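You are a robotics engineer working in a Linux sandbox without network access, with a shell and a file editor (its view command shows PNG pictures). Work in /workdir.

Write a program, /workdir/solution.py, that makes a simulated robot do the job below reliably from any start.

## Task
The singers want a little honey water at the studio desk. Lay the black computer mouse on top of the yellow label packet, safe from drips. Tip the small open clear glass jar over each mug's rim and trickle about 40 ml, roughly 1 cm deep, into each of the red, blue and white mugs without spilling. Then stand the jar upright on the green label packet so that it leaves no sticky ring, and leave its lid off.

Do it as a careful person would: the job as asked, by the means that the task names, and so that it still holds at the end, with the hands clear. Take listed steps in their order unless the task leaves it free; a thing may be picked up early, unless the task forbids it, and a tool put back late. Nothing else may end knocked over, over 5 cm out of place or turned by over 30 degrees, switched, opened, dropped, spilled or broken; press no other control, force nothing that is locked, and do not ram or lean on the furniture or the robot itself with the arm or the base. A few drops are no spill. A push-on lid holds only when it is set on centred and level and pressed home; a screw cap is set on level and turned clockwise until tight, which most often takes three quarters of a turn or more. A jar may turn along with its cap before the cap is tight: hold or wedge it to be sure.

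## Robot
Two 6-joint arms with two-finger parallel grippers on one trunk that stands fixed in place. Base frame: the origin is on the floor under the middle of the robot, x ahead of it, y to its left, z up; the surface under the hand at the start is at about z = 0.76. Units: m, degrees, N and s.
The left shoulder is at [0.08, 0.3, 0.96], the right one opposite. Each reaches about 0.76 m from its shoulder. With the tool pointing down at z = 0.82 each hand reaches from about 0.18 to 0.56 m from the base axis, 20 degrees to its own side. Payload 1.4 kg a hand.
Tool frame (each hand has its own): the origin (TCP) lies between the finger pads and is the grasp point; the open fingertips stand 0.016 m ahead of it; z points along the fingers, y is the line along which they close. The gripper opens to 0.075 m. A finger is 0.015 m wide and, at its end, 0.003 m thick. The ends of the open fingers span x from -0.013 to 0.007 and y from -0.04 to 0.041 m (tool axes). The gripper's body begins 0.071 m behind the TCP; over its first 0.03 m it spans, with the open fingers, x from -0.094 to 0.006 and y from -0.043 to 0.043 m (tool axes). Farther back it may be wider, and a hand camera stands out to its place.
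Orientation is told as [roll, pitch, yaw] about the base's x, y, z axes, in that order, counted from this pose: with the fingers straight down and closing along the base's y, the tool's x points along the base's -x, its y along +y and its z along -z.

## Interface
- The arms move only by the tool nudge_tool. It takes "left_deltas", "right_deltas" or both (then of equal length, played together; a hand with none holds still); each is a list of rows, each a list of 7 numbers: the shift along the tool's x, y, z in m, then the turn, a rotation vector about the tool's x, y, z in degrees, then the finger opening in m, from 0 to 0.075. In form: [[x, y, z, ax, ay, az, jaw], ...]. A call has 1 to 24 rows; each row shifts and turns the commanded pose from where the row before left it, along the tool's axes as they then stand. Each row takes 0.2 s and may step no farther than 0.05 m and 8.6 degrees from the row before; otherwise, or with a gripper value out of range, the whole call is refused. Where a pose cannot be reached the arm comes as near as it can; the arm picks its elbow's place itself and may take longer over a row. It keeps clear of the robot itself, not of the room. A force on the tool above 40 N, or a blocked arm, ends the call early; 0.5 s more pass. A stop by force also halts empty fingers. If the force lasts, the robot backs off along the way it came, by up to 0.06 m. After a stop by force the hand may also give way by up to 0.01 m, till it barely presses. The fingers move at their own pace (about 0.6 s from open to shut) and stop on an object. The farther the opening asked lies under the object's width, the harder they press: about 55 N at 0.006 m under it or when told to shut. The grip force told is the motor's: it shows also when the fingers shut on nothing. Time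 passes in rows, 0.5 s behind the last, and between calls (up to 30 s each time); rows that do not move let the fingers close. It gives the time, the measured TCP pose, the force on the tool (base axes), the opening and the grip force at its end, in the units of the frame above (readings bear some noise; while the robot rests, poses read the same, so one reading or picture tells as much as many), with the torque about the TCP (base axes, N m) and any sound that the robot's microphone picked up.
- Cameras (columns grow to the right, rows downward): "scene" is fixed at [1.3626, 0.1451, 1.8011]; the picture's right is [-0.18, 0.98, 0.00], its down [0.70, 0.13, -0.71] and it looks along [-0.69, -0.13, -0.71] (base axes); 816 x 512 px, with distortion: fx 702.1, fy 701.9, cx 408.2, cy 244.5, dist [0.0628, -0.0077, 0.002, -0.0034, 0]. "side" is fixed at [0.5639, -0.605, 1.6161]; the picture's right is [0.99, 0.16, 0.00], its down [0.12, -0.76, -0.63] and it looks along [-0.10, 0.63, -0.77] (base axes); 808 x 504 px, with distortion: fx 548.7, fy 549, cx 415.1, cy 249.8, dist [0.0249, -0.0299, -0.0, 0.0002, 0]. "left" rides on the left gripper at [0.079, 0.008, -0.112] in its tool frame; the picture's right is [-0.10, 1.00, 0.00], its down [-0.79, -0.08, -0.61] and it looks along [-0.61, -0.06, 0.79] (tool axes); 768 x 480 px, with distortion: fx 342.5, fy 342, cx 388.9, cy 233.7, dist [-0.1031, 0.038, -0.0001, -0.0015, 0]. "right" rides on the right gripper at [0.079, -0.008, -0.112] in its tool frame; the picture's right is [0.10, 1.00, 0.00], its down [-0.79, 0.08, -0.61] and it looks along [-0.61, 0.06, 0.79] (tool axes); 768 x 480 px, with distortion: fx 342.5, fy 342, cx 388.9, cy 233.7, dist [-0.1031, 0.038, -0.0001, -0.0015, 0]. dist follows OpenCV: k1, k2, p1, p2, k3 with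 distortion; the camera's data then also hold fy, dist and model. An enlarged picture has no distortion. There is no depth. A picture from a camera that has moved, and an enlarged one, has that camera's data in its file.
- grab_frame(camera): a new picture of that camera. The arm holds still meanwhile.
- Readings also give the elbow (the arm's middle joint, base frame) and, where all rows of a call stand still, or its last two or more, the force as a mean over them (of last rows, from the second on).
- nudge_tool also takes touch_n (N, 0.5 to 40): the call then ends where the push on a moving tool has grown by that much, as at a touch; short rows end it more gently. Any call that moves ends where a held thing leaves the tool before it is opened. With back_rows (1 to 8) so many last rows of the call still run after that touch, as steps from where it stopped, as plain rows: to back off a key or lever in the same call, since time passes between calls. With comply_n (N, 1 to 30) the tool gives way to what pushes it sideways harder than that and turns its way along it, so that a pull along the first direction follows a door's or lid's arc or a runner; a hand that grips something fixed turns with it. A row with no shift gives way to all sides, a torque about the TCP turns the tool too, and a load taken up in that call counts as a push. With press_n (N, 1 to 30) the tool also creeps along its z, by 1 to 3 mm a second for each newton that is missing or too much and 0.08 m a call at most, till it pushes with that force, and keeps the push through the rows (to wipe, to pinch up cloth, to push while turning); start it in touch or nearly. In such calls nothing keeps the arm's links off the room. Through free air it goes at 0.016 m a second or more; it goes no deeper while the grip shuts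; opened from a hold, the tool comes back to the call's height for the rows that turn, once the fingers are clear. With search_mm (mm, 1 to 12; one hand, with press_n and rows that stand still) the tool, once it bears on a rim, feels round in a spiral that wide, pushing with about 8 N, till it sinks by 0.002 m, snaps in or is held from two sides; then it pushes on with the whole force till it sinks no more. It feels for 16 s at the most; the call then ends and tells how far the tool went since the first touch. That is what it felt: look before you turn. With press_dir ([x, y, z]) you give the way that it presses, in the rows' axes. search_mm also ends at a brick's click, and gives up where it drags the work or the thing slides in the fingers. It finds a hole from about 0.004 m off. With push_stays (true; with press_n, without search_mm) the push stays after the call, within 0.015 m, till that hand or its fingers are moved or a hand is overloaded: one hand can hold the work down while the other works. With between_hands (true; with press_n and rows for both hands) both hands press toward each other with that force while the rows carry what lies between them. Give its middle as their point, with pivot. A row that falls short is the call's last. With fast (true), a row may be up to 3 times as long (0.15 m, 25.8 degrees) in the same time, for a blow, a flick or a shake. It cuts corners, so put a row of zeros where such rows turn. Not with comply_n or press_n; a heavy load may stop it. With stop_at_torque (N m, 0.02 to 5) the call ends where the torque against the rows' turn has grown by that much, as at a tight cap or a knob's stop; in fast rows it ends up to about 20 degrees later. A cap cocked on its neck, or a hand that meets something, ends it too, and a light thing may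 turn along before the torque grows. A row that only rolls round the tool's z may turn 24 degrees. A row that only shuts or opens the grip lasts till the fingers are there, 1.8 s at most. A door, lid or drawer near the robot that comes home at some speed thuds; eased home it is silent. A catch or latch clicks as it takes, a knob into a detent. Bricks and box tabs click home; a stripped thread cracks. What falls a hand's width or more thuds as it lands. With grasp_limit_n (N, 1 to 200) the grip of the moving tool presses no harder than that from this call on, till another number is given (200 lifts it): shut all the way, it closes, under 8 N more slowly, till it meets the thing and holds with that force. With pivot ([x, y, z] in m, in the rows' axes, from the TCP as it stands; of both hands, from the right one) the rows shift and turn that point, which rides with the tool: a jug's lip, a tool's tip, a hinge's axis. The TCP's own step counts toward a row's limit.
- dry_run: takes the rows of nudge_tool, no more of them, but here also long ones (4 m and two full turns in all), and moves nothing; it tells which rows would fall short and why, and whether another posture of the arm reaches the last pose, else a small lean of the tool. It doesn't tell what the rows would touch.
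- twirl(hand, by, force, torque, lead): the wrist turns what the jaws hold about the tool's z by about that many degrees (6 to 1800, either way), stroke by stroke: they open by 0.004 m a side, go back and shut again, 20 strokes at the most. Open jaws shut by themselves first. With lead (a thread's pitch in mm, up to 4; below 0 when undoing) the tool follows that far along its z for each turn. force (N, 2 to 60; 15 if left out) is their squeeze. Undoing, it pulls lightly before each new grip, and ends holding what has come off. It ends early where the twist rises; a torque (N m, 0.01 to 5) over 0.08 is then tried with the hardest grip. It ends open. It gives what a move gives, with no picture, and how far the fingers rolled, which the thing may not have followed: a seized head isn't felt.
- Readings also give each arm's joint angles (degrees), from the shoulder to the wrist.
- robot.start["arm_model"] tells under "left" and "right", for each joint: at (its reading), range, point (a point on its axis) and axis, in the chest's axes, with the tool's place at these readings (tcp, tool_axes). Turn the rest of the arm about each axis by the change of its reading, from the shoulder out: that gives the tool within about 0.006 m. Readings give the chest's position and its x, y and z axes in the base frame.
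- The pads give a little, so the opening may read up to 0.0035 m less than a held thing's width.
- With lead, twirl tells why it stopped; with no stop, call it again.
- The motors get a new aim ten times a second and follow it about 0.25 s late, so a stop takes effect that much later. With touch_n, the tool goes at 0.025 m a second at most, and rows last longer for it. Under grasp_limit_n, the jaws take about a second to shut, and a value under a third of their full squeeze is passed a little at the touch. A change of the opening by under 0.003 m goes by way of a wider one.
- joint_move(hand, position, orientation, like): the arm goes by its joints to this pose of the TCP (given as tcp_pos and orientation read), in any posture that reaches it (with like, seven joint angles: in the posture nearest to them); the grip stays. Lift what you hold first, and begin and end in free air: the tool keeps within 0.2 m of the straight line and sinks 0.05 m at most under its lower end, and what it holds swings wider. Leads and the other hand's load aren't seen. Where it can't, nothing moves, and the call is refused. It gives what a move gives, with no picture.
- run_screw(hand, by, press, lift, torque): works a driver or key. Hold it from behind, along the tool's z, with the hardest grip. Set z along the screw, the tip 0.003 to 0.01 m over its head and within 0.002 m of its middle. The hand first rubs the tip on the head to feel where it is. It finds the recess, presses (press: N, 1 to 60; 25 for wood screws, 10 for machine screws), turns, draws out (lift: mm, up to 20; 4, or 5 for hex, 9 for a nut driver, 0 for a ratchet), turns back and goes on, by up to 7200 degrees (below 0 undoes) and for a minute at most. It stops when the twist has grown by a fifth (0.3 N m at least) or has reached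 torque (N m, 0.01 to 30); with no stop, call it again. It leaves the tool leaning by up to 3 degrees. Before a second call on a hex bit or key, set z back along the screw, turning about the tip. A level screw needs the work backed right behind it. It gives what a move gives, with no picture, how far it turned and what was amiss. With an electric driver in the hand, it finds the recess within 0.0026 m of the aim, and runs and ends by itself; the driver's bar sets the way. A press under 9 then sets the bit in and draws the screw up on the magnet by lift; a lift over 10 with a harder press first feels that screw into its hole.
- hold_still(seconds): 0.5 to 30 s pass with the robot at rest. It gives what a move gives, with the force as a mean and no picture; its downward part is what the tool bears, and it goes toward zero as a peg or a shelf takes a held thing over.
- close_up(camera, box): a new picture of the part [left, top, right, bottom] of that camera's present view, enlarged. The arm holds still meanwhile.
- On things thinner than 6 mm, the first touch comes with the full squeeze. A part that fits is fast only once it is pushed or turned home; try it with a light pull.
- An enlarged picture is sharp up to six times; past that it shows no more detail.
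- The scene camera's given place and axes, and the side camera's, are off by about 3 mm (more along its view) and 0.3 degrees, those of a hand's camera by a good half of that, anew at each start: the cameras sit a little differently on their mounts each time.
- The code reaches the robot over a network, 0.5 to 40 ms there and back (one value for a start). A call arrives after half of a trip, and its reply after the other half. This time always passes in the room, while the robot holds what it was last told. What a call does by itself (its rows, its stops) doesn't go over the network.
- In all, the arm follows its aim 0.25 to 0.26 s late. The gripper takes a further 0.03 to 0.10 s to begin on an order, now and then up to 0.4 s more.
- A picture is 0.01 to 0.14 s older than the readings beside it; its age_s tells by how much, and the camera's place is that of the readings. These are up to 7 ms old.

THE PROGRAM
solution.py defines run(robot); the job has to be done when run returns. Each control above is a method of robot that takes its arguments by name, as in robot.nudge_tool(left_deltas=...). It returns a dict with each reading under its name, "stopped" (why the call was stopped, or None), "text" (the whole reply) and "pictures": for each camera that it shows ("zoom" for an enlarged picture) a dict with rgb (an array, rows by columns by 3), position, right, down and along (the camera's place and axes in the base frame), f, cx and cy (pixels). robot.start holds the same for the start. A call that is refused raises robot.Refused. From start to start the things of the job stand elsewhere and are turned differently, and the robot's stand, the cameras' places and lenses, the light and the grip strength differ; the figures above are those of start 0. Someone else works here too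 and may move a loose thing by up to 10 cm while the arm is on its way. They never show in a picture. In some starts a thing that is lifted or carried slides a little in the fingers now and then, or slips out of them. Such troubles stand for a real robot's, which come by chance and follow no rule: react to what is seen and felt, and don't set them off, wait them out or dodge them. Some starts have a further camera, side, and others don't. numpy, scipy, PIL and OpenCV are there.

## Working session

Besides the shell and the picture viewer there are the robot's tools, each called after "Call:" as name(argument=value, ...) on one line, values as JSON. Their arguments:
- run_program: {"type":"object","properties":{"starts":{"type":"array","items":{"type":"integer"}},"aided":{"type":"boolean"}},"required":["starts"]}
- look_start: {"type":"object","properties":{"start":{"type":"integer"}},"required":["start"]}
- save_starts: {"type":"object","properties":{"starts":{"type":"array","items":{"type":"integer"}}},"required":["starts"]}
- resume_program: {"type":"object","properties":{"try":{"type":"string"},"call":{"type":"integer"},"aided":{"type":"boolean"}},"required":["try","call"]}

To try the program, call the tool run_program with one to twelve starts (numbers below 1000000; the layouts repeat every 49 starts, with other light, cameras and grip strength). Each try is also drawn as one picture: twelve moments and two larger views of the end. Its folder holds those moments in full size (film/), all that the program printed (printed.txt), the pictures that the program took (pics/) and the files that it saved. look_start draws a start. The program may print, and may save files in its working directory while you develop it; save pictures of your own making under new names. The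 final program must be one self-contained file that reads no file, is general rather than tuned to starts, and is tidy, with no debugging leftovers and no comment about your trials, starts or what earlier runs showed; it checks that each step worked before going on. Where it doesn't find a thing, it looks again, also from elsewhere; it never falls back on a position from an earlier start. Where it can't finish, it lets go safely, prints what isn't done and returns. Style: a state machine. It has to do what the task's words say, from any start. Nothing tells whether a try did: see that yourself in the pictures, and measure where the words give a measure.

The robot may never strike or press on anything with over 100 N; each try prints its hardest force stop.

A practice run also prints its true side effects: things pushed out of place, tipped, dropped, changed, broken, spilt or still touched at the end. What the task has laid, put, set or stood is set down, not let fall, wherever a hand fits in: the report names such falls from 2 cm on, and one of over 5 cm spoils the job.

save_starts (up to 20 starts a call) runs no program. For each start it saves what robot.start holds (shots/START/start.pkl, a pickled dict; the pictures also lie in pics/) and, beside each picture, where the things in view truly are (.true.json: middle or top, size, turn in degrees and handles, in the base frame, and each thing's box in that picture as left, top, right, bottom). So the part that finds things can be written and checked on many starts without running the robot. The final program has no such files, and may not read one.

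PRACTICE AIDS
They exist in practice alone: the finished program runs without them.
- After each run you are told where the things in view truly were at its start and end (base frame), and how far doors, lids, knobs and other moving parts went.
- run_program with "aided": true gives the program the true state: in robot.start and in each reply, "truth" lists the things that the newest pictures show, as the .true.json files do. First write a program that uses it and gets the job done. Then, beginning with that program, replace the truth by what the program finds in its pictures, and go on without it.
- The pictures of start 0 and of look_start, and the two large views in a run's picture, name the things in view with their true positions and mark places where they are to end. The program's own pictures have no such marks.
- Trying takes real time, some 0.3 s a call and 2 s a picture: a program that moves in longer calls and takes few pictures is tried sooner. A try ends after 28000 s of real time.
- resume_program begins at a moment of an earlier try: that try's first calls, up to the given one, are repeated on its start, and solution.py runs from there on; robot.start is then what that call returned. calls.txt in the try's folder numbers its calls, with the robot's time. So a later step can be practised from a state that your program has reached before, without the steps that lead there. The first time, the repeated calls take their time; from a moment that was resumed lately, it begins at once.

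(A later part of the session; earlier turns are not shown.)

```bash
cd /workdir && ls -la src dev && cat src/_head.py src/a_geometry.py
```

```text
dev:
total 180
drwxr-xr-x 2 agent agent 4096 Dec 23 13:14 .
drwxr-xr-x 9 agent agent 4096 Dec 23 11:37 ..
-rw-r--r-- 1 agent agent 2968 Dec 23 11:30 base.py
-rw-r--r-- 1 agent agent 1022 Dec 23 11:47 col.py
-rw-r--r-- 1 agent agent 1229 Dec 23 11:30 e1.py
-rw-r--r-- 1 agent agent 1576 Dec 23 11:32 e2.py
-rw-r--r-- 1 agent agent 3695 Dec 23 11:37 e3.py
-rw-r--r-- 1 agent agent 4234 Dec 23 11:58 e4.py
-rw-r--r-- 1 agent agent 6255 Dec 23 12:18 e5.py
-rw-r--r-- 1 agent agent 5849 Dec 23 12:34 e6.py
-rw-r--r-- 1 agent agent 5790 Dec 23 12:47 e7.py
-rw-r--r-- 1 agent agent 1584 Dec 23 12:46 flow.py
-rw-r--r-- 1 agent agent  754 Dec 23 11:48 lib.py
-rwxr-xr-x 1 agent agent  141 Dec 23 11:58 mk.sh
-rw-r--r-- 1 agent agent  878 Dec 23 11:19 montage.py
-rwxr-xr-x 1 agent agent  122 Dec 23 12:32 p.sh
-rw-r--r-- 1 agent agent  714 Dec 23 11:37 proj.py
-rw-r--r-- 1 agent agent  818 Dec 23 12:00 rec.py
-rw-r--r-- 1 agent agent 3301 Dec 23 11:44 shape.py
-rw-r--r-- 1 agent agent 2053 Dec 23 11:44 shape2.py
-rw-r--r-- 1 agent agent 1675 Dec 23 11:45 shape3.py
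-rw-r--r-- 1 agent agent 2476 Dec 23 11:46 shape4.py
-rw-r--r-- 1 agent agent  894 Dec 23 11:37 t1.py
-rw-r--r-- 1 agent agent 1112 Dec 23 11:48 t2.py
-rw-r--r-- 1 agent agent 1389 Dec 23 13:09 t3.py
-rw-r--r-- 1 agent agent  940 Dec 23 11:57 t4.py
-rw-r--r-- 1 agent agent 1384 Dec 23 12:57 t5.py
-rw-r--r-- 1 agent agent  404 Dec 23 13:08 t5b.py
-rw-r--r-- 1 agent agent 1533 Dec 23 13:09 t6.py
-rw-r--r-- 1 agent agent 1611 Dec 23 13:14 t7.py
-rw-r--r-- 1 agent agent  837 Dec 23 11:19 tab.py
-rw-r--r-- 1 agent agent  487 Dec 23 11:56 tab2.py
-rw-r--r-- 1 agent agent 1538 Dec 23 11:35 util.py
-rw-r--r-- 1 agent agent  881 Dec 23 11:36 v1.py
-rw-r--r-- 1 agent agent  482 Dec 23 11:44 v2.py
-rw-r--r-- 1 agent agent  862 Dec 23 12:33 v3.py
-rw-r--r-- 1 agent agent  741 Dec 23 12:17 v4.py
-rw-r--r-- 1 agent agent 1167 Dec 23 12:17 v5.py
-rw-r--r-- 1 agent agent 1232 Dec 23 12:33 v6.py
-rw-r--r-- 1 agent agent 1377 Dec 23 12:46 v7.py
-rw-r--r-- 1 agent agent  697 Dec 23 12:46 v8.py

src:
total 84
drwxr-xr-x 2 agent agent  4096 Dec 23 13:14 .
drwxr-xr-x 9 agent agent  4096 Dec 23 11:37 ..
-rw-r--r-- 1 agent agent  2858 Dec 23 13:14 _head.py
-rw-r--r-- 1 agent agent  6068 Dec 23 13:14 a_geometry.py
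-rw-r--r-- 1 agent agent 12496 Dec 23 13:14 b_shapes.py
-rw-r--r-- 1 agent agent  5568 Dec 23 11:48 c_view.py
-rw-r--r-- 1 agent agent 20838 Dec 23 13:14 d_world.py
-rw-r--r-- 1 agent agent  3310 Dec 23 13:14 e_arm.py
-rw-r--r-- 1 agent agent  9487 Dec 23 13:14 f_plan.py
"""Lays the mouse on the yellow packet, pours honey water into three mugs, stands the jar on the green packet.

A Kalman filter fits outline models of the things to the pictures of all cameras, and so learns both
where the things are and how far the arms truly are from their readings. A planner picks grips and
pouring poses with room to spare, and a state machine (Job) carries the steps out and checks them.
"""
from collections import namedtuple
from enum import Enum, auto

import cv2
import numpy as np
from scipy.linalg import block_diag
from scipy.spatial.transform import Rotation

X, Y, Z = 0, 1, 2
DEG = np.pi / 180
HANDS = ("left", "right")
DESK_Z = 0.76

# The job.
SERVING_ORDER = ("red", "blue", "white")
PORTION = 40.0  # ml
LEAST_PORTION = 30.0
GOALS = {"mouse": "yellow packet", "jar": "green packet"}
MOST_SETBACKS = 9

# Standard deviations of what the readings and the cameras' data get wrong.
FIXED_MOUNT_ERROR = np.array([0.003, 0.003, 0.006, 0.3 * DEG, 0.3 * DEG, 0.3 * DEG])
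HAND_MOUNT_ERROR = np.array([0.0015, 0.0015, 0.002, 0.17 * DEG, 0.17 * DEG, 0.17 * DEG])
ARM_ERRORS = {"offset": np.full(6, 2.2 * DEG), "play": np.full(6, 0.7 * DEG),
              "flex": np.array([0.2, 0.2, 0.2, 0.6, 0.6, 0.6]) * DEG}  # flex: for each N m of load
PLAY_TRAVEL = 30 * DEG  # the joints' play is new after so much travel

# The arms.
OPEN = 0.075
FRICTION = np.array([0.17, 0.5, 0.45, 0.35, 0.25, 0.23]) * DEG  # by so much a moving joint trails at least
STIFFNESS = np.array([80.0, 80.0, 80.0, 10.0, 10.0, 10.0])  # of the joints, N m a radian
LEAST_ELBOW = 8 * DEG
LINK_BALLS = [np.array([(x, 0, 0, 0.05) for x in (0.07, 0.135, 0.2, 0.264)]),
              np.array([(0.06, 0, 0.045, 0.045), (0.11, 0, 0.035, 0.04), (0.16, 0, 0.022, 0.04),
                        (0.21, 0, 0.01, 0.04), (0.252, 0, 0, 0.048)]),
              np.array([(0.035, 0, 0.05, 0.04), (0.074, 0, 0.06, 0.044)])]
IN_GRIP = np.array([1, 0, 1, 0, 1, 0])  # the shifts and turns, in tool axes, that the jaws leave a thing

# The ways of the hands.
CRUISE_Z = DESK_Z + 0.127  # hands and loads travel above this height
BACK = 0.045  # an open hand comes and goes along its fingers for this far
PARKED = 50 * DEG  # outward swing of an arm that is out of the way
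LOOKOUTS = np.array([50, -10, 85, 20, -25]) * DEG  # outward swings from which the desk is searched

# A thin stream creeps down the outside of the glass, so a portion is started and cut off briskly:
# the jar is tipped beyond the angle at which it would hold what is to stay in it, for a set time.
OVERSHOOT = 5.9 * DEG
POISE = 5 * DEG  # before that, the jar waits so far short of running over
TIPPING = (0.25, 0.55, 0.8, 0.97, 1, 1)  # share of the way from there, row by row
RIGHTING = np.array([0, 7, 15, 23, 30, 35, 38]) * DEG
RIM_GAP = 0.012  # between the rims and the lowest point of jar and hand


# ----------------------------------------------------------------------------------------------
# Geometry. A pose is a 4 x 4 matrix; most helpers also take stacks of them.
# ----------------------------------------------------------------------------------------------

def unit(v):
    return v / np.maximum(np.linalg.norm(v, axis=-1, keepdims=True), 1e-12)


def wrap(angle):
    return (angle + np.pi) % (2 * np.pi) - np.pi


def shift(x=0.0, y=0.0, z=0.0):
    offset = np.stack(np.broadcast_arrays(x, y, z), -1)
    pose = np.tile(np.eye(4), offset.shape[:-1] + (1, 1))
    pose[..., :3, 3] = offset
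    return pose


def spin(axis, angle):
    """The pose that turns by angle about the axis X, Y or Z."""
    angle = np.asarray(angle, float)
    i, j = (axis + 1) % 3, (axis + 2) % 3
    pose = np.tile(np.eye(4), angle.shape + (1, 1))
    pose[..., i, i] = pose[..., j, j] = np.cos(angle)
    pose[..., j, i] = np.sin(angle)
    pose[..., i, j] = -pose[..., j, i]
    return pose


def inverse(pose):
    result = pose.copy()
    result[..., :3, :3] = np.swapaxes(pose[..., :3, :3], -1, -2)
    result[..., :3, 3:] = -result[..., :3, :3] @ pose[..., :3, 3:]
    return result


def carry(pose, points):
    """Points given in the frame of pose, told in the outer frame."""
    return points @ np.swapaxes(pose[..., :3, :3], -1, -2) + pose[..., None, :3, 3]


def from_step(step):
    """The pose for a shift and a rotation vector."""
    pose = np.eye(4)
    pose[:3, :3] = cv2.Rodrigues(np.array(step[3:], float))[0]
    pose[:3, 3] = step[:3]
    return pose


def to_step(pose):
    return np.r_[pose[:3, 3], Rotation.from_matrix(pose[:3, :3]).as_rotvec()]


def apart(first, last, length, angle):
    """How many steps of this length and angle lie between two poses."""
    step = to_step(inverse(first) @ last)
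    return max(np.linalg.norm(step[:3]) / length, np.linalg.norm(step[3:]) / angle)


def between(first, last, steps):
    """Evenly spaced poses on the straight way from first (left out) to last."""
    step, count = to_step(inverse(first) @ last), max(1, int(np.ceil(steps)))
    return np.array([first @ from_step(step * k / count) for k in range(1, count + 1)])


def pointing(heading, dip):
    """The tool's turn with level jaws and the fingers pointing dip below the given heading."""
    return spin(Z, heading) @ spin(Y, np.asarray(dip) + np.pi / 2)


def lean_of(pose):
    return np.arccos(np.clip(pose[..., 2, 2], -1, 1))


def grid(*ranges):
    """All combinations of the given values, one flat array for each range."""
    return [axis.ravel() for axis in np.meshgrid(*ranges, indexing="ij")]


class Chain:
    """Kinematics of one arm. Joints: swing, shoulder, elbow, wrist dip, wrist swing, roll."""

    def __init__(self, model, chest):
        used = [0, 1, 3, 4, 5, 6]
        points = (np.array(model["point"]) + chest)[used]
        axes = np.array(model["axis"])[used]
        tool = shift(*(np.array(model["tcp"]) + chest))
        tool[:3, :3] = Rotation.from_matrix(np.array(model["tool_axes"]).T).as_matrix()
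        wrist = points[5] + axes[5] * ((points[4] - points[5]) @ axes[5])
        self.foot = np.r_[points[0][:2], points[1][2]]
        self.lengths = np.linalg.norm(np.diff([self.foot, *points[1:4], wrist], axis=0), axis=1)
        self.wrist = carry(inverse(tool), wrist[None])[0]
        offsets = self.solve(tool)[0] - np.radians(model["at"])[used]
        offsets[[0, 4, 5]] = 0, -np.pi / 2, 0
        self.limits = np.radians(model["range"])[used] + offsets[:, None] + [DEG, -DEG]
        self.limits[2, 0] = LEAST_ELBOW

    def frames(self, joints):
        """The frames of shoulder, elbow, both wrist joints and the tool; links run along x."""
        q, lengths = np.moveaxis(np.asarray(joints), -1, 0), self.lengths
        shoulder = shift(*self.foot) @ spin(Z, q[0]) @ shift(lengths[0]) @ spin(Y, q[1])
        elbow = shoulder @ shift(lengths[1]) @ spin(Y, q[2])
        dip = elbow @ shift(lengths[2]) @ spin(Y, q[3])
        swing = dip @ shift(lengths[3]) @ spin(Z, q[4])
        tool = swing @ spin(X, q[5]) @ spin(Y, np.pi / 2) @ shift(*-self.wrist)
        return shoulder, elbow, dip, swing, tool

    def tool(self, joints):
        return self.frames(joints)[-1]

    def levers(self, joints, point):
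        """The torque on each joint for a newton of weight at a point of the tool."""
        heights = carry(self.tool(joints + 1e-5 * np.eye(7, 6)), point[None])[:, 0, 2]
        return (heights[6] - heights[:6]) / 1e-5

    def solve(self, pose):
        """Joint angles for a tool pose, and the reach that is left over (below 0: too far)."""
        offset, upper, fore, link = self.lengths
        wrist = carry(pose, self.wrist[None])[..., 0, :] - self.foot
        swing = np.arctan2(wrist[..., 1], wrist[..., 0])
        local = spin(Z, -swing) @ pose
        dip = np.arctan2(-local[..., 2, 2], local[..., 0, 2])
        aside = np.arcsin(np.clip(local[..., 1, 2], -1, 1))
        roll = np.arctan2(local[..., 1, 0], local[..., 1, 1])
        out = np.hypot(wrist[..., 0], wrist[..., 1]) - offset - link * np.cos(dip)
        up = wrist[..., 2] + link * np.sin(dip)
        span = np.hypot(out, up)
        elbow = np.arccos(np.clip((span ** 2 - upper ** 2 - fore ** 2) / (2 * upper * fore), -1, 1))
        shoulder = -np.arctan2(up, out) - np.arctan2(fore * np.sin(elbow), upper + fore * np.cos(elbow))
        joints = np.stack([swing, shoulder, elbow, wrap(dip - shoulder - elbow), aside, roll], -1)
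        return joints, upper + fore - span

    def sweep(self, first, last, steps):
        """Poses from first (left out) to last on which the wrist goes round the arm's foot."""
        swings = self.solve(np.array([first, last]))[0][:, 0]
        ends = spin(Z, -swings) @ shift(*-self.foot) @ np.array([first, last]) @ shift(*self.wrist)
        way = between(*ends, max(steps, abs(swings[1] - swings[0]) / (4 * DEG), apart(*ends, 0.02, 7 * DEG)))
        return shift(*self.foot) @ spin(Z, np.linspace(*swings, len(way) + 1)[1:]) @ way @ shift(*-self.wrist)
```

```bash
cd /workdir && cat src/b_shapes.py src/c_view.py
```

```text
# ----------------------------------------------------------------------------------------------
# The things. Each has its origin in the middle of its underside. An outline is a pair of arrays:
# the points at which an eye sees edges, and the directions of those edges.
# ----------------------------------------------------------------------------------------------

def join(*outlines):
    return tuple(np.vstack(part) for part in zip(*outlines))


def line(start, end, spacing=0.004):
    start, end = np.array(start, float), np.array(end, float)
    count = max(1, round(np.linalg.norm(end - start) / spacing))
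    share = (np.arange(count)[:, None] + 0.5) / count
    return start + (end - start) * share, np.tile(unit(end - start), (count, 1))


def arc(radius, height, middle=0.0, half_angle=np.pi, spacing=0.004):
    count = max(2, round(2 * half_angle * radius / spacing))
    angle = middle + half_angle * ((2 * np.arange(count) + 1) / count - 1)
    cos, sin, zero = np.cos(angle), np.sin(angle), np.zeros(count)
    return np.stack([radius * cos, radius * sin, zero + height], 1), np.stack([-sin, cos, zero], 1)


def bearing(vector):
    return np.arctan2(vector[..., 1], vector[..., 0])


def flanks(eye, lower, upper):
    """Both side edges of a cone between two rings, each given as (radius, height)."""
    (r0, z0), (r1, z1) = lower, upper
    radius_at_eye = r0 + (r1 - r0) * (eye[2] - z0) / (z1 - z0)
    half_angle = np.arccos(np.clip(radius_at_eye / max(np.hypot(*eye[:2]), 1e-6), -1, 1))
    return join(*[line([r0 * np.cos(a), r0 * np.sin(a), z0], [r1 * np.cos(a), r1 * np.sin(a), z1])
                  for a in (bearing(eye) - half_angle, bearing(eye) + half_angle)])


def tube_edge(eye, outline, radius):
    """One edge of a round tube that runs along an outline; the radius's sign picks the side."""
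    points, tangents = outline
    return points + radius * unit(np.cross(tangents, eye - points)), tangents


def prism_distance(aside, height, bottom, top):
    """Distance from an upright prism, given the distance from its ground plan."""
    above = np.maximum(height - top, bottom - height)
    return np.hypot(np.maximum(aside, 0), np.maximum(above, 0)) + np.minimum(np.maximum(aside, above), 0)


def box_distance(points, low, high):
    outside = np.maximum(points - np.asarray(high), np.asarray(low) - points)
    return np.linalg.norm(np.maximum(outside, 0), axis=-1) + np.minimum(outside.max(axis=-1), 0)


class Mug:
    radius, height, extent = 0.039, 0.095, 0.08
    turns, least_tint, tint_weight, least_support = [0.0], 0.3, 0.3, 0.62
    handle_turns = spin(Z, np.arange(0, 360, 8) * DEG)
    handle = [(0.046, 0, 0.0785), (0.053, 0, 0.0805), (0.061, 0, 0.077), (0.068, 0, 0.068), (0.0715, 0, 0.057),
              (0.071, 0, 0.046), (0.066, 0, 0.035), (0.059, 0, 0.025), (0.05, 0, 0.019), (0.044, 0, 0.017)]

    def outline(self, eye):
        near = bearing(eye)
        return join(flanks(eye, (self.radius, 0.008), (self.radius, 0.088)),
                    arc(self.radius, 0.003, near, 1.3),
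                    tube_edge(eye, arc(0.038, 0.0935, near + np.pi, 1.7), 0.0016),
                    tube_edge(eye, arc(0.038, 0.0935, near, 1.5), -0.0016))

    def handle_outline(self, eye):
        core = join(*[line(a, b) for a, b in zip(self.handle, self.handle[1:])])
        points, tangents = join(tube_edge(eye, core, 0.0055), tube_edge(eye, core, -0.0055))
        probes = points[:, None] + unit(eye - points)[:, None] * np.arange(0, 0.15, 0.005)[:, None]
        shown = ((np.hypot(probes[..., 0], probes[..., 1]) > self.radius) | (probes[..., 2] > self.height)).all(1)
        return points[shown], tangents[shown]

    def skin(self, eye):
        """Points of the mouth, through which every mug shows its white inside."""
        return np.vstack([arc(radius, self.height, spacing=0.012)[0] for radius in (0.014, 0.03)])

    def glaze(self, eye):
        """Points of the outside: the rim's bead, and the wall."""
        wall = [arc(self.radius, z, bearing(eye), 1.1, 0.012)[0] for z in np.linspace(0.012, 0.088, 6)]
        return np.vstack([arc(0.0396, 0.0935, bearing(eye), 1.4, 0.003)[0], *wall])

    def distance(self, points):
        body = prism_distance(np.hypot(points[..., 0], points[..., 1]) - 0.04, points[..., 2], 0, self.height)
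        loop = np.hypot(points[..., 0] - 0.044, np.maximum(np.abs(points[..., 2] - 0.052) - 0.004, 0)) - 0.033
        return np.minimum(body, prism_distance(loop, points[..., 1], -0.007, 0.007))


class Packet:
    half, height, extent = np.array([0.055, 0.035]), 0.02, 0.066
    turns, least_tint, tint_weight, least_support = np.arange(0, 360, 6) * DEG, 0.15, 0.5, 0.78

    def outline(self, eye):
        corners = self.half * [(1, 1), (-1, 1), (-1, -1), (1, -1)]
        facing = [eye[0] > self.half[0], eye[1] > self.half[1], -eye[0] > self.half[0], -eye[1] > self.half[1]]
        parts = [line([-0.052, y, self.height], [0.052, y, self.height]) for y in (-0.0203, 0.0067)]
        for k in range(4):
            parts.append(line([*corners[k - 1], self.height], [*corners[k], self.height], 0.008 if facing[k] else 0.004))
            if facing[k]:
                parts.append(line([*corners[k - 1], 0], [*corners[k], 0], 0.008))
            if facing[k] != facing[k - 3]:
                parts.append(line([*corners[k], 0], [*corners[k], self.height]))
        return join(*parts)

    def skin(self, eye):
        return np.vstack([line([-0.053, y, self.height], [0.053, y, self.height], 0.009)[0]
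                          for y in (-0.031, -0.025, 0.031)])

    def distance(self, points):
        return box_distance(points, [*-self.half, 0], [*self.half, self.height])


class Mouse:
    width, height, extent = 0.065, 0.035, 0.05
    weight, balance = 0.9, 0.014
    turns, least_tint, tint_weight, least_support = np.arange(0, 180, 12) * DEG, 0.6, 0.3, 0.62
    rings = [(0.0327, 0.0484, 0.001), (0.0314, 0.0469, 0.015), (0.0231, 0.0351, 0.027), (0.01, 0.0166, 0.033)]

    def __init__(self):
        circle = arc(1.0, 0, spacing=0.13)[0][:, :2]
        plan = np.sign(circle) * np.abs(circle) ** 0.85
        self.vertices = np.vstack([np.c_[plan * (a, b), np.full(len(plan), z)] for a, b, z in self.rings])
        self.balls = np.c_[self.vertices[::3], np.zeros(len(self.vertices[::3]))]

    def outline(self, eye):
        across = unit(np.cross(eye, [0.1, 0.2, 1]))
        rays = self.vertices - eye
        flat = rays @ np.stack([across, np.cross(unit(eye), across)], 1) / (rays @ unit(eye))[:, None]
        hull = cv2.convexHull(np.float32(1000 * flat), returnPoints=False).ravel()
        loop = np.r_[hull, hull[0]]
        way = np.r_[0, np.cumsum(np.linalg.norm(np.diff(flat[loop], axis=0), axis=1))]
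        marks = np.stack([np.interp(np.linspace(0, way[-1], 73), way, axis) for axis in self.vertices[loop].T], 1)
        return (marks[1:] + marks[:-1]) / 2, unit(np.diff(marks, axis=0))

    def skin(self, eye):
        rim = self.outline(eye)[0][::4]
        return np.vstack([rim.mean(0) + share * (rim - rim.mean(0)) for share in (0.55, 0.85)])

    def distance(self, points):
        aside = np.hypot(points[..., 0], np.maximum(np.abs(points[..., 1]) - 0.016, 0)) - 0.033
        slope = 0.75 * aside + 0.66 * (points[..., 2] - 0.018)
        return np.maximum(prism_distance(aside, points[..., 2], 0, self.height), slope)


class Jar:
    radius, height, extent = 0.035, 0.096, 0.036
    width, lip_radius = 0.07, 0.026
    weight, balance = 1.67, 0.037
    turns, least_tint, tint_weight, least_support = [0.0], 0.0, 0.1, 0.62
    inside = [(0.0323, 0.005), (0.0323, 0.065), (0.0245, 0.08), (0.0245, 0.096)]
    full_level = 0.0545

    def __init__(self):
        rings = [(0.035, 0.002), (0.035, 0.024), (0.035, 0.046), (0.035, 0.066), (0.029, 0.082), (0.028, 0.095)]
        points = np.vstack([arc(radius, z, spacing=0.018)[0] for radius, z in rings])
        self.balls = np.c_[points, np.zeros(len(points))]
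        self.full = 1e6 * np.pi * self.inside[0][0] ** 2 * (self.full_level - self.inside[0][1])
        self.tilts = np.arange(30, 100) * DEG
        self.capacities = np.array([self.capacity(tilt) for tilt in self.tilts])

    def capacity(self, tilt):
        """The millilitres that stay in the tilted jar."""
        radii, heights = np.transpose(self.inside)
        z = np.linspace(heights[0], heights[-1], 200)
        radius = np.interp(z, heights, radii)
        wet = np.clip(((heights[-1] - z) / np.tan(tilt) - radii[-1]) / radius, -1, 1)
        return 1e6 * np.ptp(z) * np.mean(radius ** 2 * (np.arccos(-wet) + wet * np.sqrt(1 - wet ** 2)))

    def brim_tilt(self, content):
        """The tilt at which so many millilitres reach the lip."""
        return np.interp(-content, -self.capacities, self.tilts)

    def outline(self, eye):
        near = bearing(eye)
        return join(flanks(eye, (self.radius, 0.007), (self.radius, 0.063)),
                    flanks(eye, (0.0342, 0.067), (0.028, 0.079)),
                    flanks(eye, (0.027, 0.083), (0.0272, 0.095)),
                    arc(0.034, 0.0035, near, 1.3),
                    tube_edge(eye, arc(0.0255, 0.0945, near + np.pi, 1.6), 0.0013),
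                    arc(0.0255, 0.0955, near, 1.3),
                    arc(0.0283, 0.0812, near, 1.5))

    def skin(self, eye):
        return np.vstack([arc(self.radius, z, bearing(eye), 1.1, 0.015)[0] for z in (0.015, 0.03, 0.045, 0.06)])

    def distance(self, points):
        radius = np.hypot(points[..., 0], points[..., 1])
        return np.minimum(prism_distance(radius - self.radius, points[..., 2], 0, 0.072),
                          prism_distance(radius - 0.029, points[..., 2], 0, self.height))


class Gripper:
    """The hand in the tool frame. A finger's y is counted outward from its pad."""
    pad_edge = np.array([(0.0052, 0, 0.0144), (-0.0038, 0, 0.0145), (-0.0192, 0, -0.0027), (-0.0342, 0, -0.0272)])
    back_edge = np.array([(0.0043, 0.0038, 0.0177), (0.0043, 0.0081, -0.007), (0.0043, 0.0111, -0.0152),
                          (0.0043, 0.0252, -0.0481)])
    ribs = [[(0.006, 0.002, 0.016), (0.006, 0.008, -0.009), (0.006, 0.026, -0.05), (0.006, 0.026, -0.072)],
            [(-0.005, 0.002, 0.016), (-0.02, 0.003, -0.003), (-0.05, 0.013, -0.045), (-0.09, 0.026, -0.06)],
            [(0.006, 0, 0.004), (0.006, 0, -0.06)], [(-0.02, 0.026, -0.064), (-0.09, 0.026, -0.072)]]
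    body = [*[(x, y, -0.075, 0.014) for x in (-0.082, -0.056, -0.03, -0.006) for y in (-0.034, -0.011, 0.011, 0.034)],
            (-0.044, 0, -0.105, 0.034), (-0.044, 0, -0.135, 0.034), (-0.044, 0, -0.166, 0.036),
            (0.0, 0, -0.128, 0.012), (0.022, 0, -0.128, 0.012), (0.044, 0, -0.128, 0.012),
            (0.064, 0, -0.126, 0.014), (0.086, -0.008, -0.121, 0.021), (0.086, 0.008, -0.121, 0.021)]

    @staticmethod
    def both_sides(points, opening):
        return [(np.asarray(points) + [0, opening / 2, 0]) * [1, side, 1] for side in (-1, 1)]

    def outline(self, opening):
        edges = self.both_sides(self.pad_edge, opening) + self.both_sides(self.back_edge, opening)
        return join(*[line(a, b, 0.003) for edge in edges for a, b in zip(edge, edge[1:])])

    def pieces(self, opening):
        """Convex pieces that together block the hand camera's view."""
        root = [(-0.07, 0, -0.07), (0.006, 0, -0.07), (0.006, 0.028, -0.068), (-0.09, 0.028, -0.08)]
        plate = np.stack(grid([-0.09, 0.006], [-0.05, 0.05], [-0.12, -0.062]), 1)
        return [*self.both_sides([*self.pad_edge[:3], *self.back_edge[:2]], opening),
                *self.both_sides([*self.pad_edge[2:], *self.back_edge[1:], *root], opening), plate]

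    def balls(self, opening):
        """Balls (x, y, z, radius) that stand for the hand when clearances are worked out."""
        finger = [np.linspace(a, b, 1 + int(np.linalg.norm(np.subtract(a, b)) / 0.02), endpoint=False)
                  for rib in self.ribs for a, b in zip(rib, rib[1:] + rib[-1:])]
        points = np.vstack(self.both_sides(np.vstack(finger), opening))
        return np.vstack([np.c_[points, np.zeros(len(points))], self.body])


MUG, PACKET, MOUSE, JAR, GRIPPER = Mug(), Packet(), Mouse(), Jar(), Gripper()
MUGS = ["first mug", "second mug", "third mug"]
SHAPES = {**dict.fromkeys(MUGS, MUG), "green packet": PACKET, "yellow packet": PACKET, "mouse": MOUSE, "jar": JAR}
SKINS = {**dict.fromkeys(MUGS, "white"), "green packet": "green", "yellow packet": "yellow",
         "mouse": "black", "jar": "wood"}


# ----------------------------------------------------------------------------------------------
# Pictures
# ----------------------------------------------------------------------------------------------

def camera_pose(picture):
    pose = shift(*picture["position"])
    axes = np.stack([picture["right"], picture["down"], picture["along"]], 1)
    pose[:3, :3] = Rotation.from_matrix(axes).as_matrix()
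    return pose


def sample(image, pixels):
    """Interpolated values of an image at pixels given as rows by columns by (u, v)."""
    pixels = np.ascontiguousarray(pixels, np.float32)
    return cv2.remap(image, pixels, None, cv2.INTER_LINEAR, borderMode=cv2.BORDER_REPLICATE)


def ramp(value, low, high):
    return np.clip((value - low) / (high - low), 0, 1)


# Colours by log(red / green), log(green / blue) and log(green).
TINTS = {
    "red": lambda a, b, light: ramp(a, 0.35, 0.6),
    "blue": lambda a, b, light: ramp(-b, 0.12, 0.3),
    "green": lambda a, b, light: ramp(-a, 0.12, 0.3) * ramp(b, 0.1, 0.22),
    "yellow": lambda a, b, light: ramp(b, 0.45, 0.7) * ramp(-a, -0.45, -0.3),
    "white": lambda a, b, light: ramp(-abs(b), -0.22, -0.1) * ramp(-abs(a), -0.35, -0.2) * ramp(light, 3.2, 3.6),
    "black": lambda a, b, light: ramp(-abs(b), -0.22, -0.1) * ramp(-abs(a), -0.25, -0.12) * ramp(-light, -4.8, -4.4),
    "wood": lambda a, b, light: ramp(b, 0.1, 0.2) * ramp(a, 0.03, 0.09) * ramp(-a, -0.5, -0.35),
}


class View:
    """One picture with its lens. Points are given in the camera's frame."""

    def __init__(self, camera, picture):
        self.camera = camera
        self.rgb = np.asarray(picture["rgb"], np.float32)
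        self.size = np.array(self.rgb.shape[1::-1])
        self.focal = np.array([picture["f"], picture.get("fy", picture["f"])])
        self.centre = np.array([picture["cx"], picture["cy"]]) - 0.5
        self.distortion = picture.get("dist", np.zeros(5))
        self.blurred, self.grains, self.tints = {}, {}, {}

    def project(self, points):
        k1, k2, p1, p2, k3 = self.distortion
        depth = np.maximum(points[..., 2], 1e-3)
        x, y = np.clip(points[..., 0] / depth, -9, 9), np.clip(points[..., 1] / depth, -9, 9)
        r2 = np.minimum(x * x + y * y, 2.5)
        gain = 1 + r2 * (k1 + r2 * (k2 + r2 * k3))
        u = x * gain + 2 * p1 * x * y + p2 * (r2 + 2 * x * x)
        v = y * gain + 2 * p2 * x * y + p1 * (r2 + 2 * y * y)
        return np.stack([u, v], -1) * self.focal + self.centre

    def covers(self, pixels, margin=3):
        return np.all((pixels > margin) & (pixels < self.size - 1 - margin), axis=-1)

    def trace(self, points, tangents):
        """Pixels of outline points, and the outline's normals there."""
        pixels = self.project(points)
        along = unit(self.project(points + 1e-4 * tangents) - pixels)
        return pixels, along[..., ::-1] * [1, -1]

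    def tones(self, blur):
        """The blurred picture on a logarithmic scale, where contrast doesn't depend on the light."""
        if blur not in self.blurred:
            self.blurred[blur] = np.log(cv2.GaussianBlur(self.rgb, (0, 0), blur) + 12)
        return self.blurred[blur]

    def edges(self, pixels, normals, reach):
        """Offsets and strengths (0 to 1) of the edges within reach along each normal."""
        blur = 0.7 if reach < 10 else 1.4
        offsets = np.arange(-reach - 2 * blur, reach + 2.1 * blur, blur)
        line = pixels[:, None] + offsets[:, None] * normals[:, None]
        along = blur * (normals[:, ::-1] * [-1, 1])[:, None]
        strips = [sample(self.tones(blur), line + k * along) for k in (-1.5, 0, 1.5)]
        strip = np.mean(strips, axis=0)
        slope = np.linalg.norm(strip[:, 2:] - strip[:, :-2], axis=2)
        askew = np.linalg.norm(strips[2] - strips[0], axis=2)[:, 2:-2] / 1.5
        before, here, after = slope[:, :-2], slope[:, 1:-1], slope[:, 2:]
        peak = (here > before) & (here >= after) & (here > 0.04) & (askew < 0.5 * here)
        vertex = np.clip(0.5 * (after - before) / np.maximum(2 * here - before - after, 1e-6), -1, 1)
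        return offsets[2:-2] + blur * vertex, peak * here ** 2 / (here ** 2 + 0.2 ** 2)

    def grain(self, blur):
        """How clearly edges run at each pixel, as a vector at twice the angle of their normal."""
        if blur not in self.grains:
            tones = self.tones(0.7 if blur < 3 else 1.4)
            du, dv = (cv2.Scharr(tones, cv2.CV_32F, *order) / 16 for order in ((1, 0), (0, 1)))
            uu, vv, uv = (du * du).sum(2), (dv * dv).sum(2), (du * dv).sum(2)
            grain = np.dstack([uu - vv, 2 * uv]) / (uu + vv + 0.15 ** 2)[..., None]
            self.grains[blur] = cv2.GaussianBlur(grain, (0, 0), blur / 2)
        return self.grains[blur]

    def tint(self, colour):
        """How well each pixel has the named colour, from 0 to 1."""
        if colour not in self.tints:
            red, green, blue = cv2.split(self.tones(0.7))
            self.tints[colour] = np.float32(TINTS[colour](red - green, green - blue, green))
        return self.tints[colour]

    def match_outline(self, pixels, normals, blur):
        """For each row of pixels, how well the picture's edges follow it, from -1 to 1."""
        doubled = np.stack([normals[:, 0] ** 2 - normals[:, 1] ** 2, 2 * normals[:, 0] * normals[:, 1]], 1)
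        return (np.einsum("hpc,pc->hp", sample(self.grain(blur), pixels), doubled) * self.covers(pixels)).mean(1)

    def match_colour(self, pixels, colour):
        return (sample(self.tint(colour), pixels) * self.covers(pixels)).mean(1)
```

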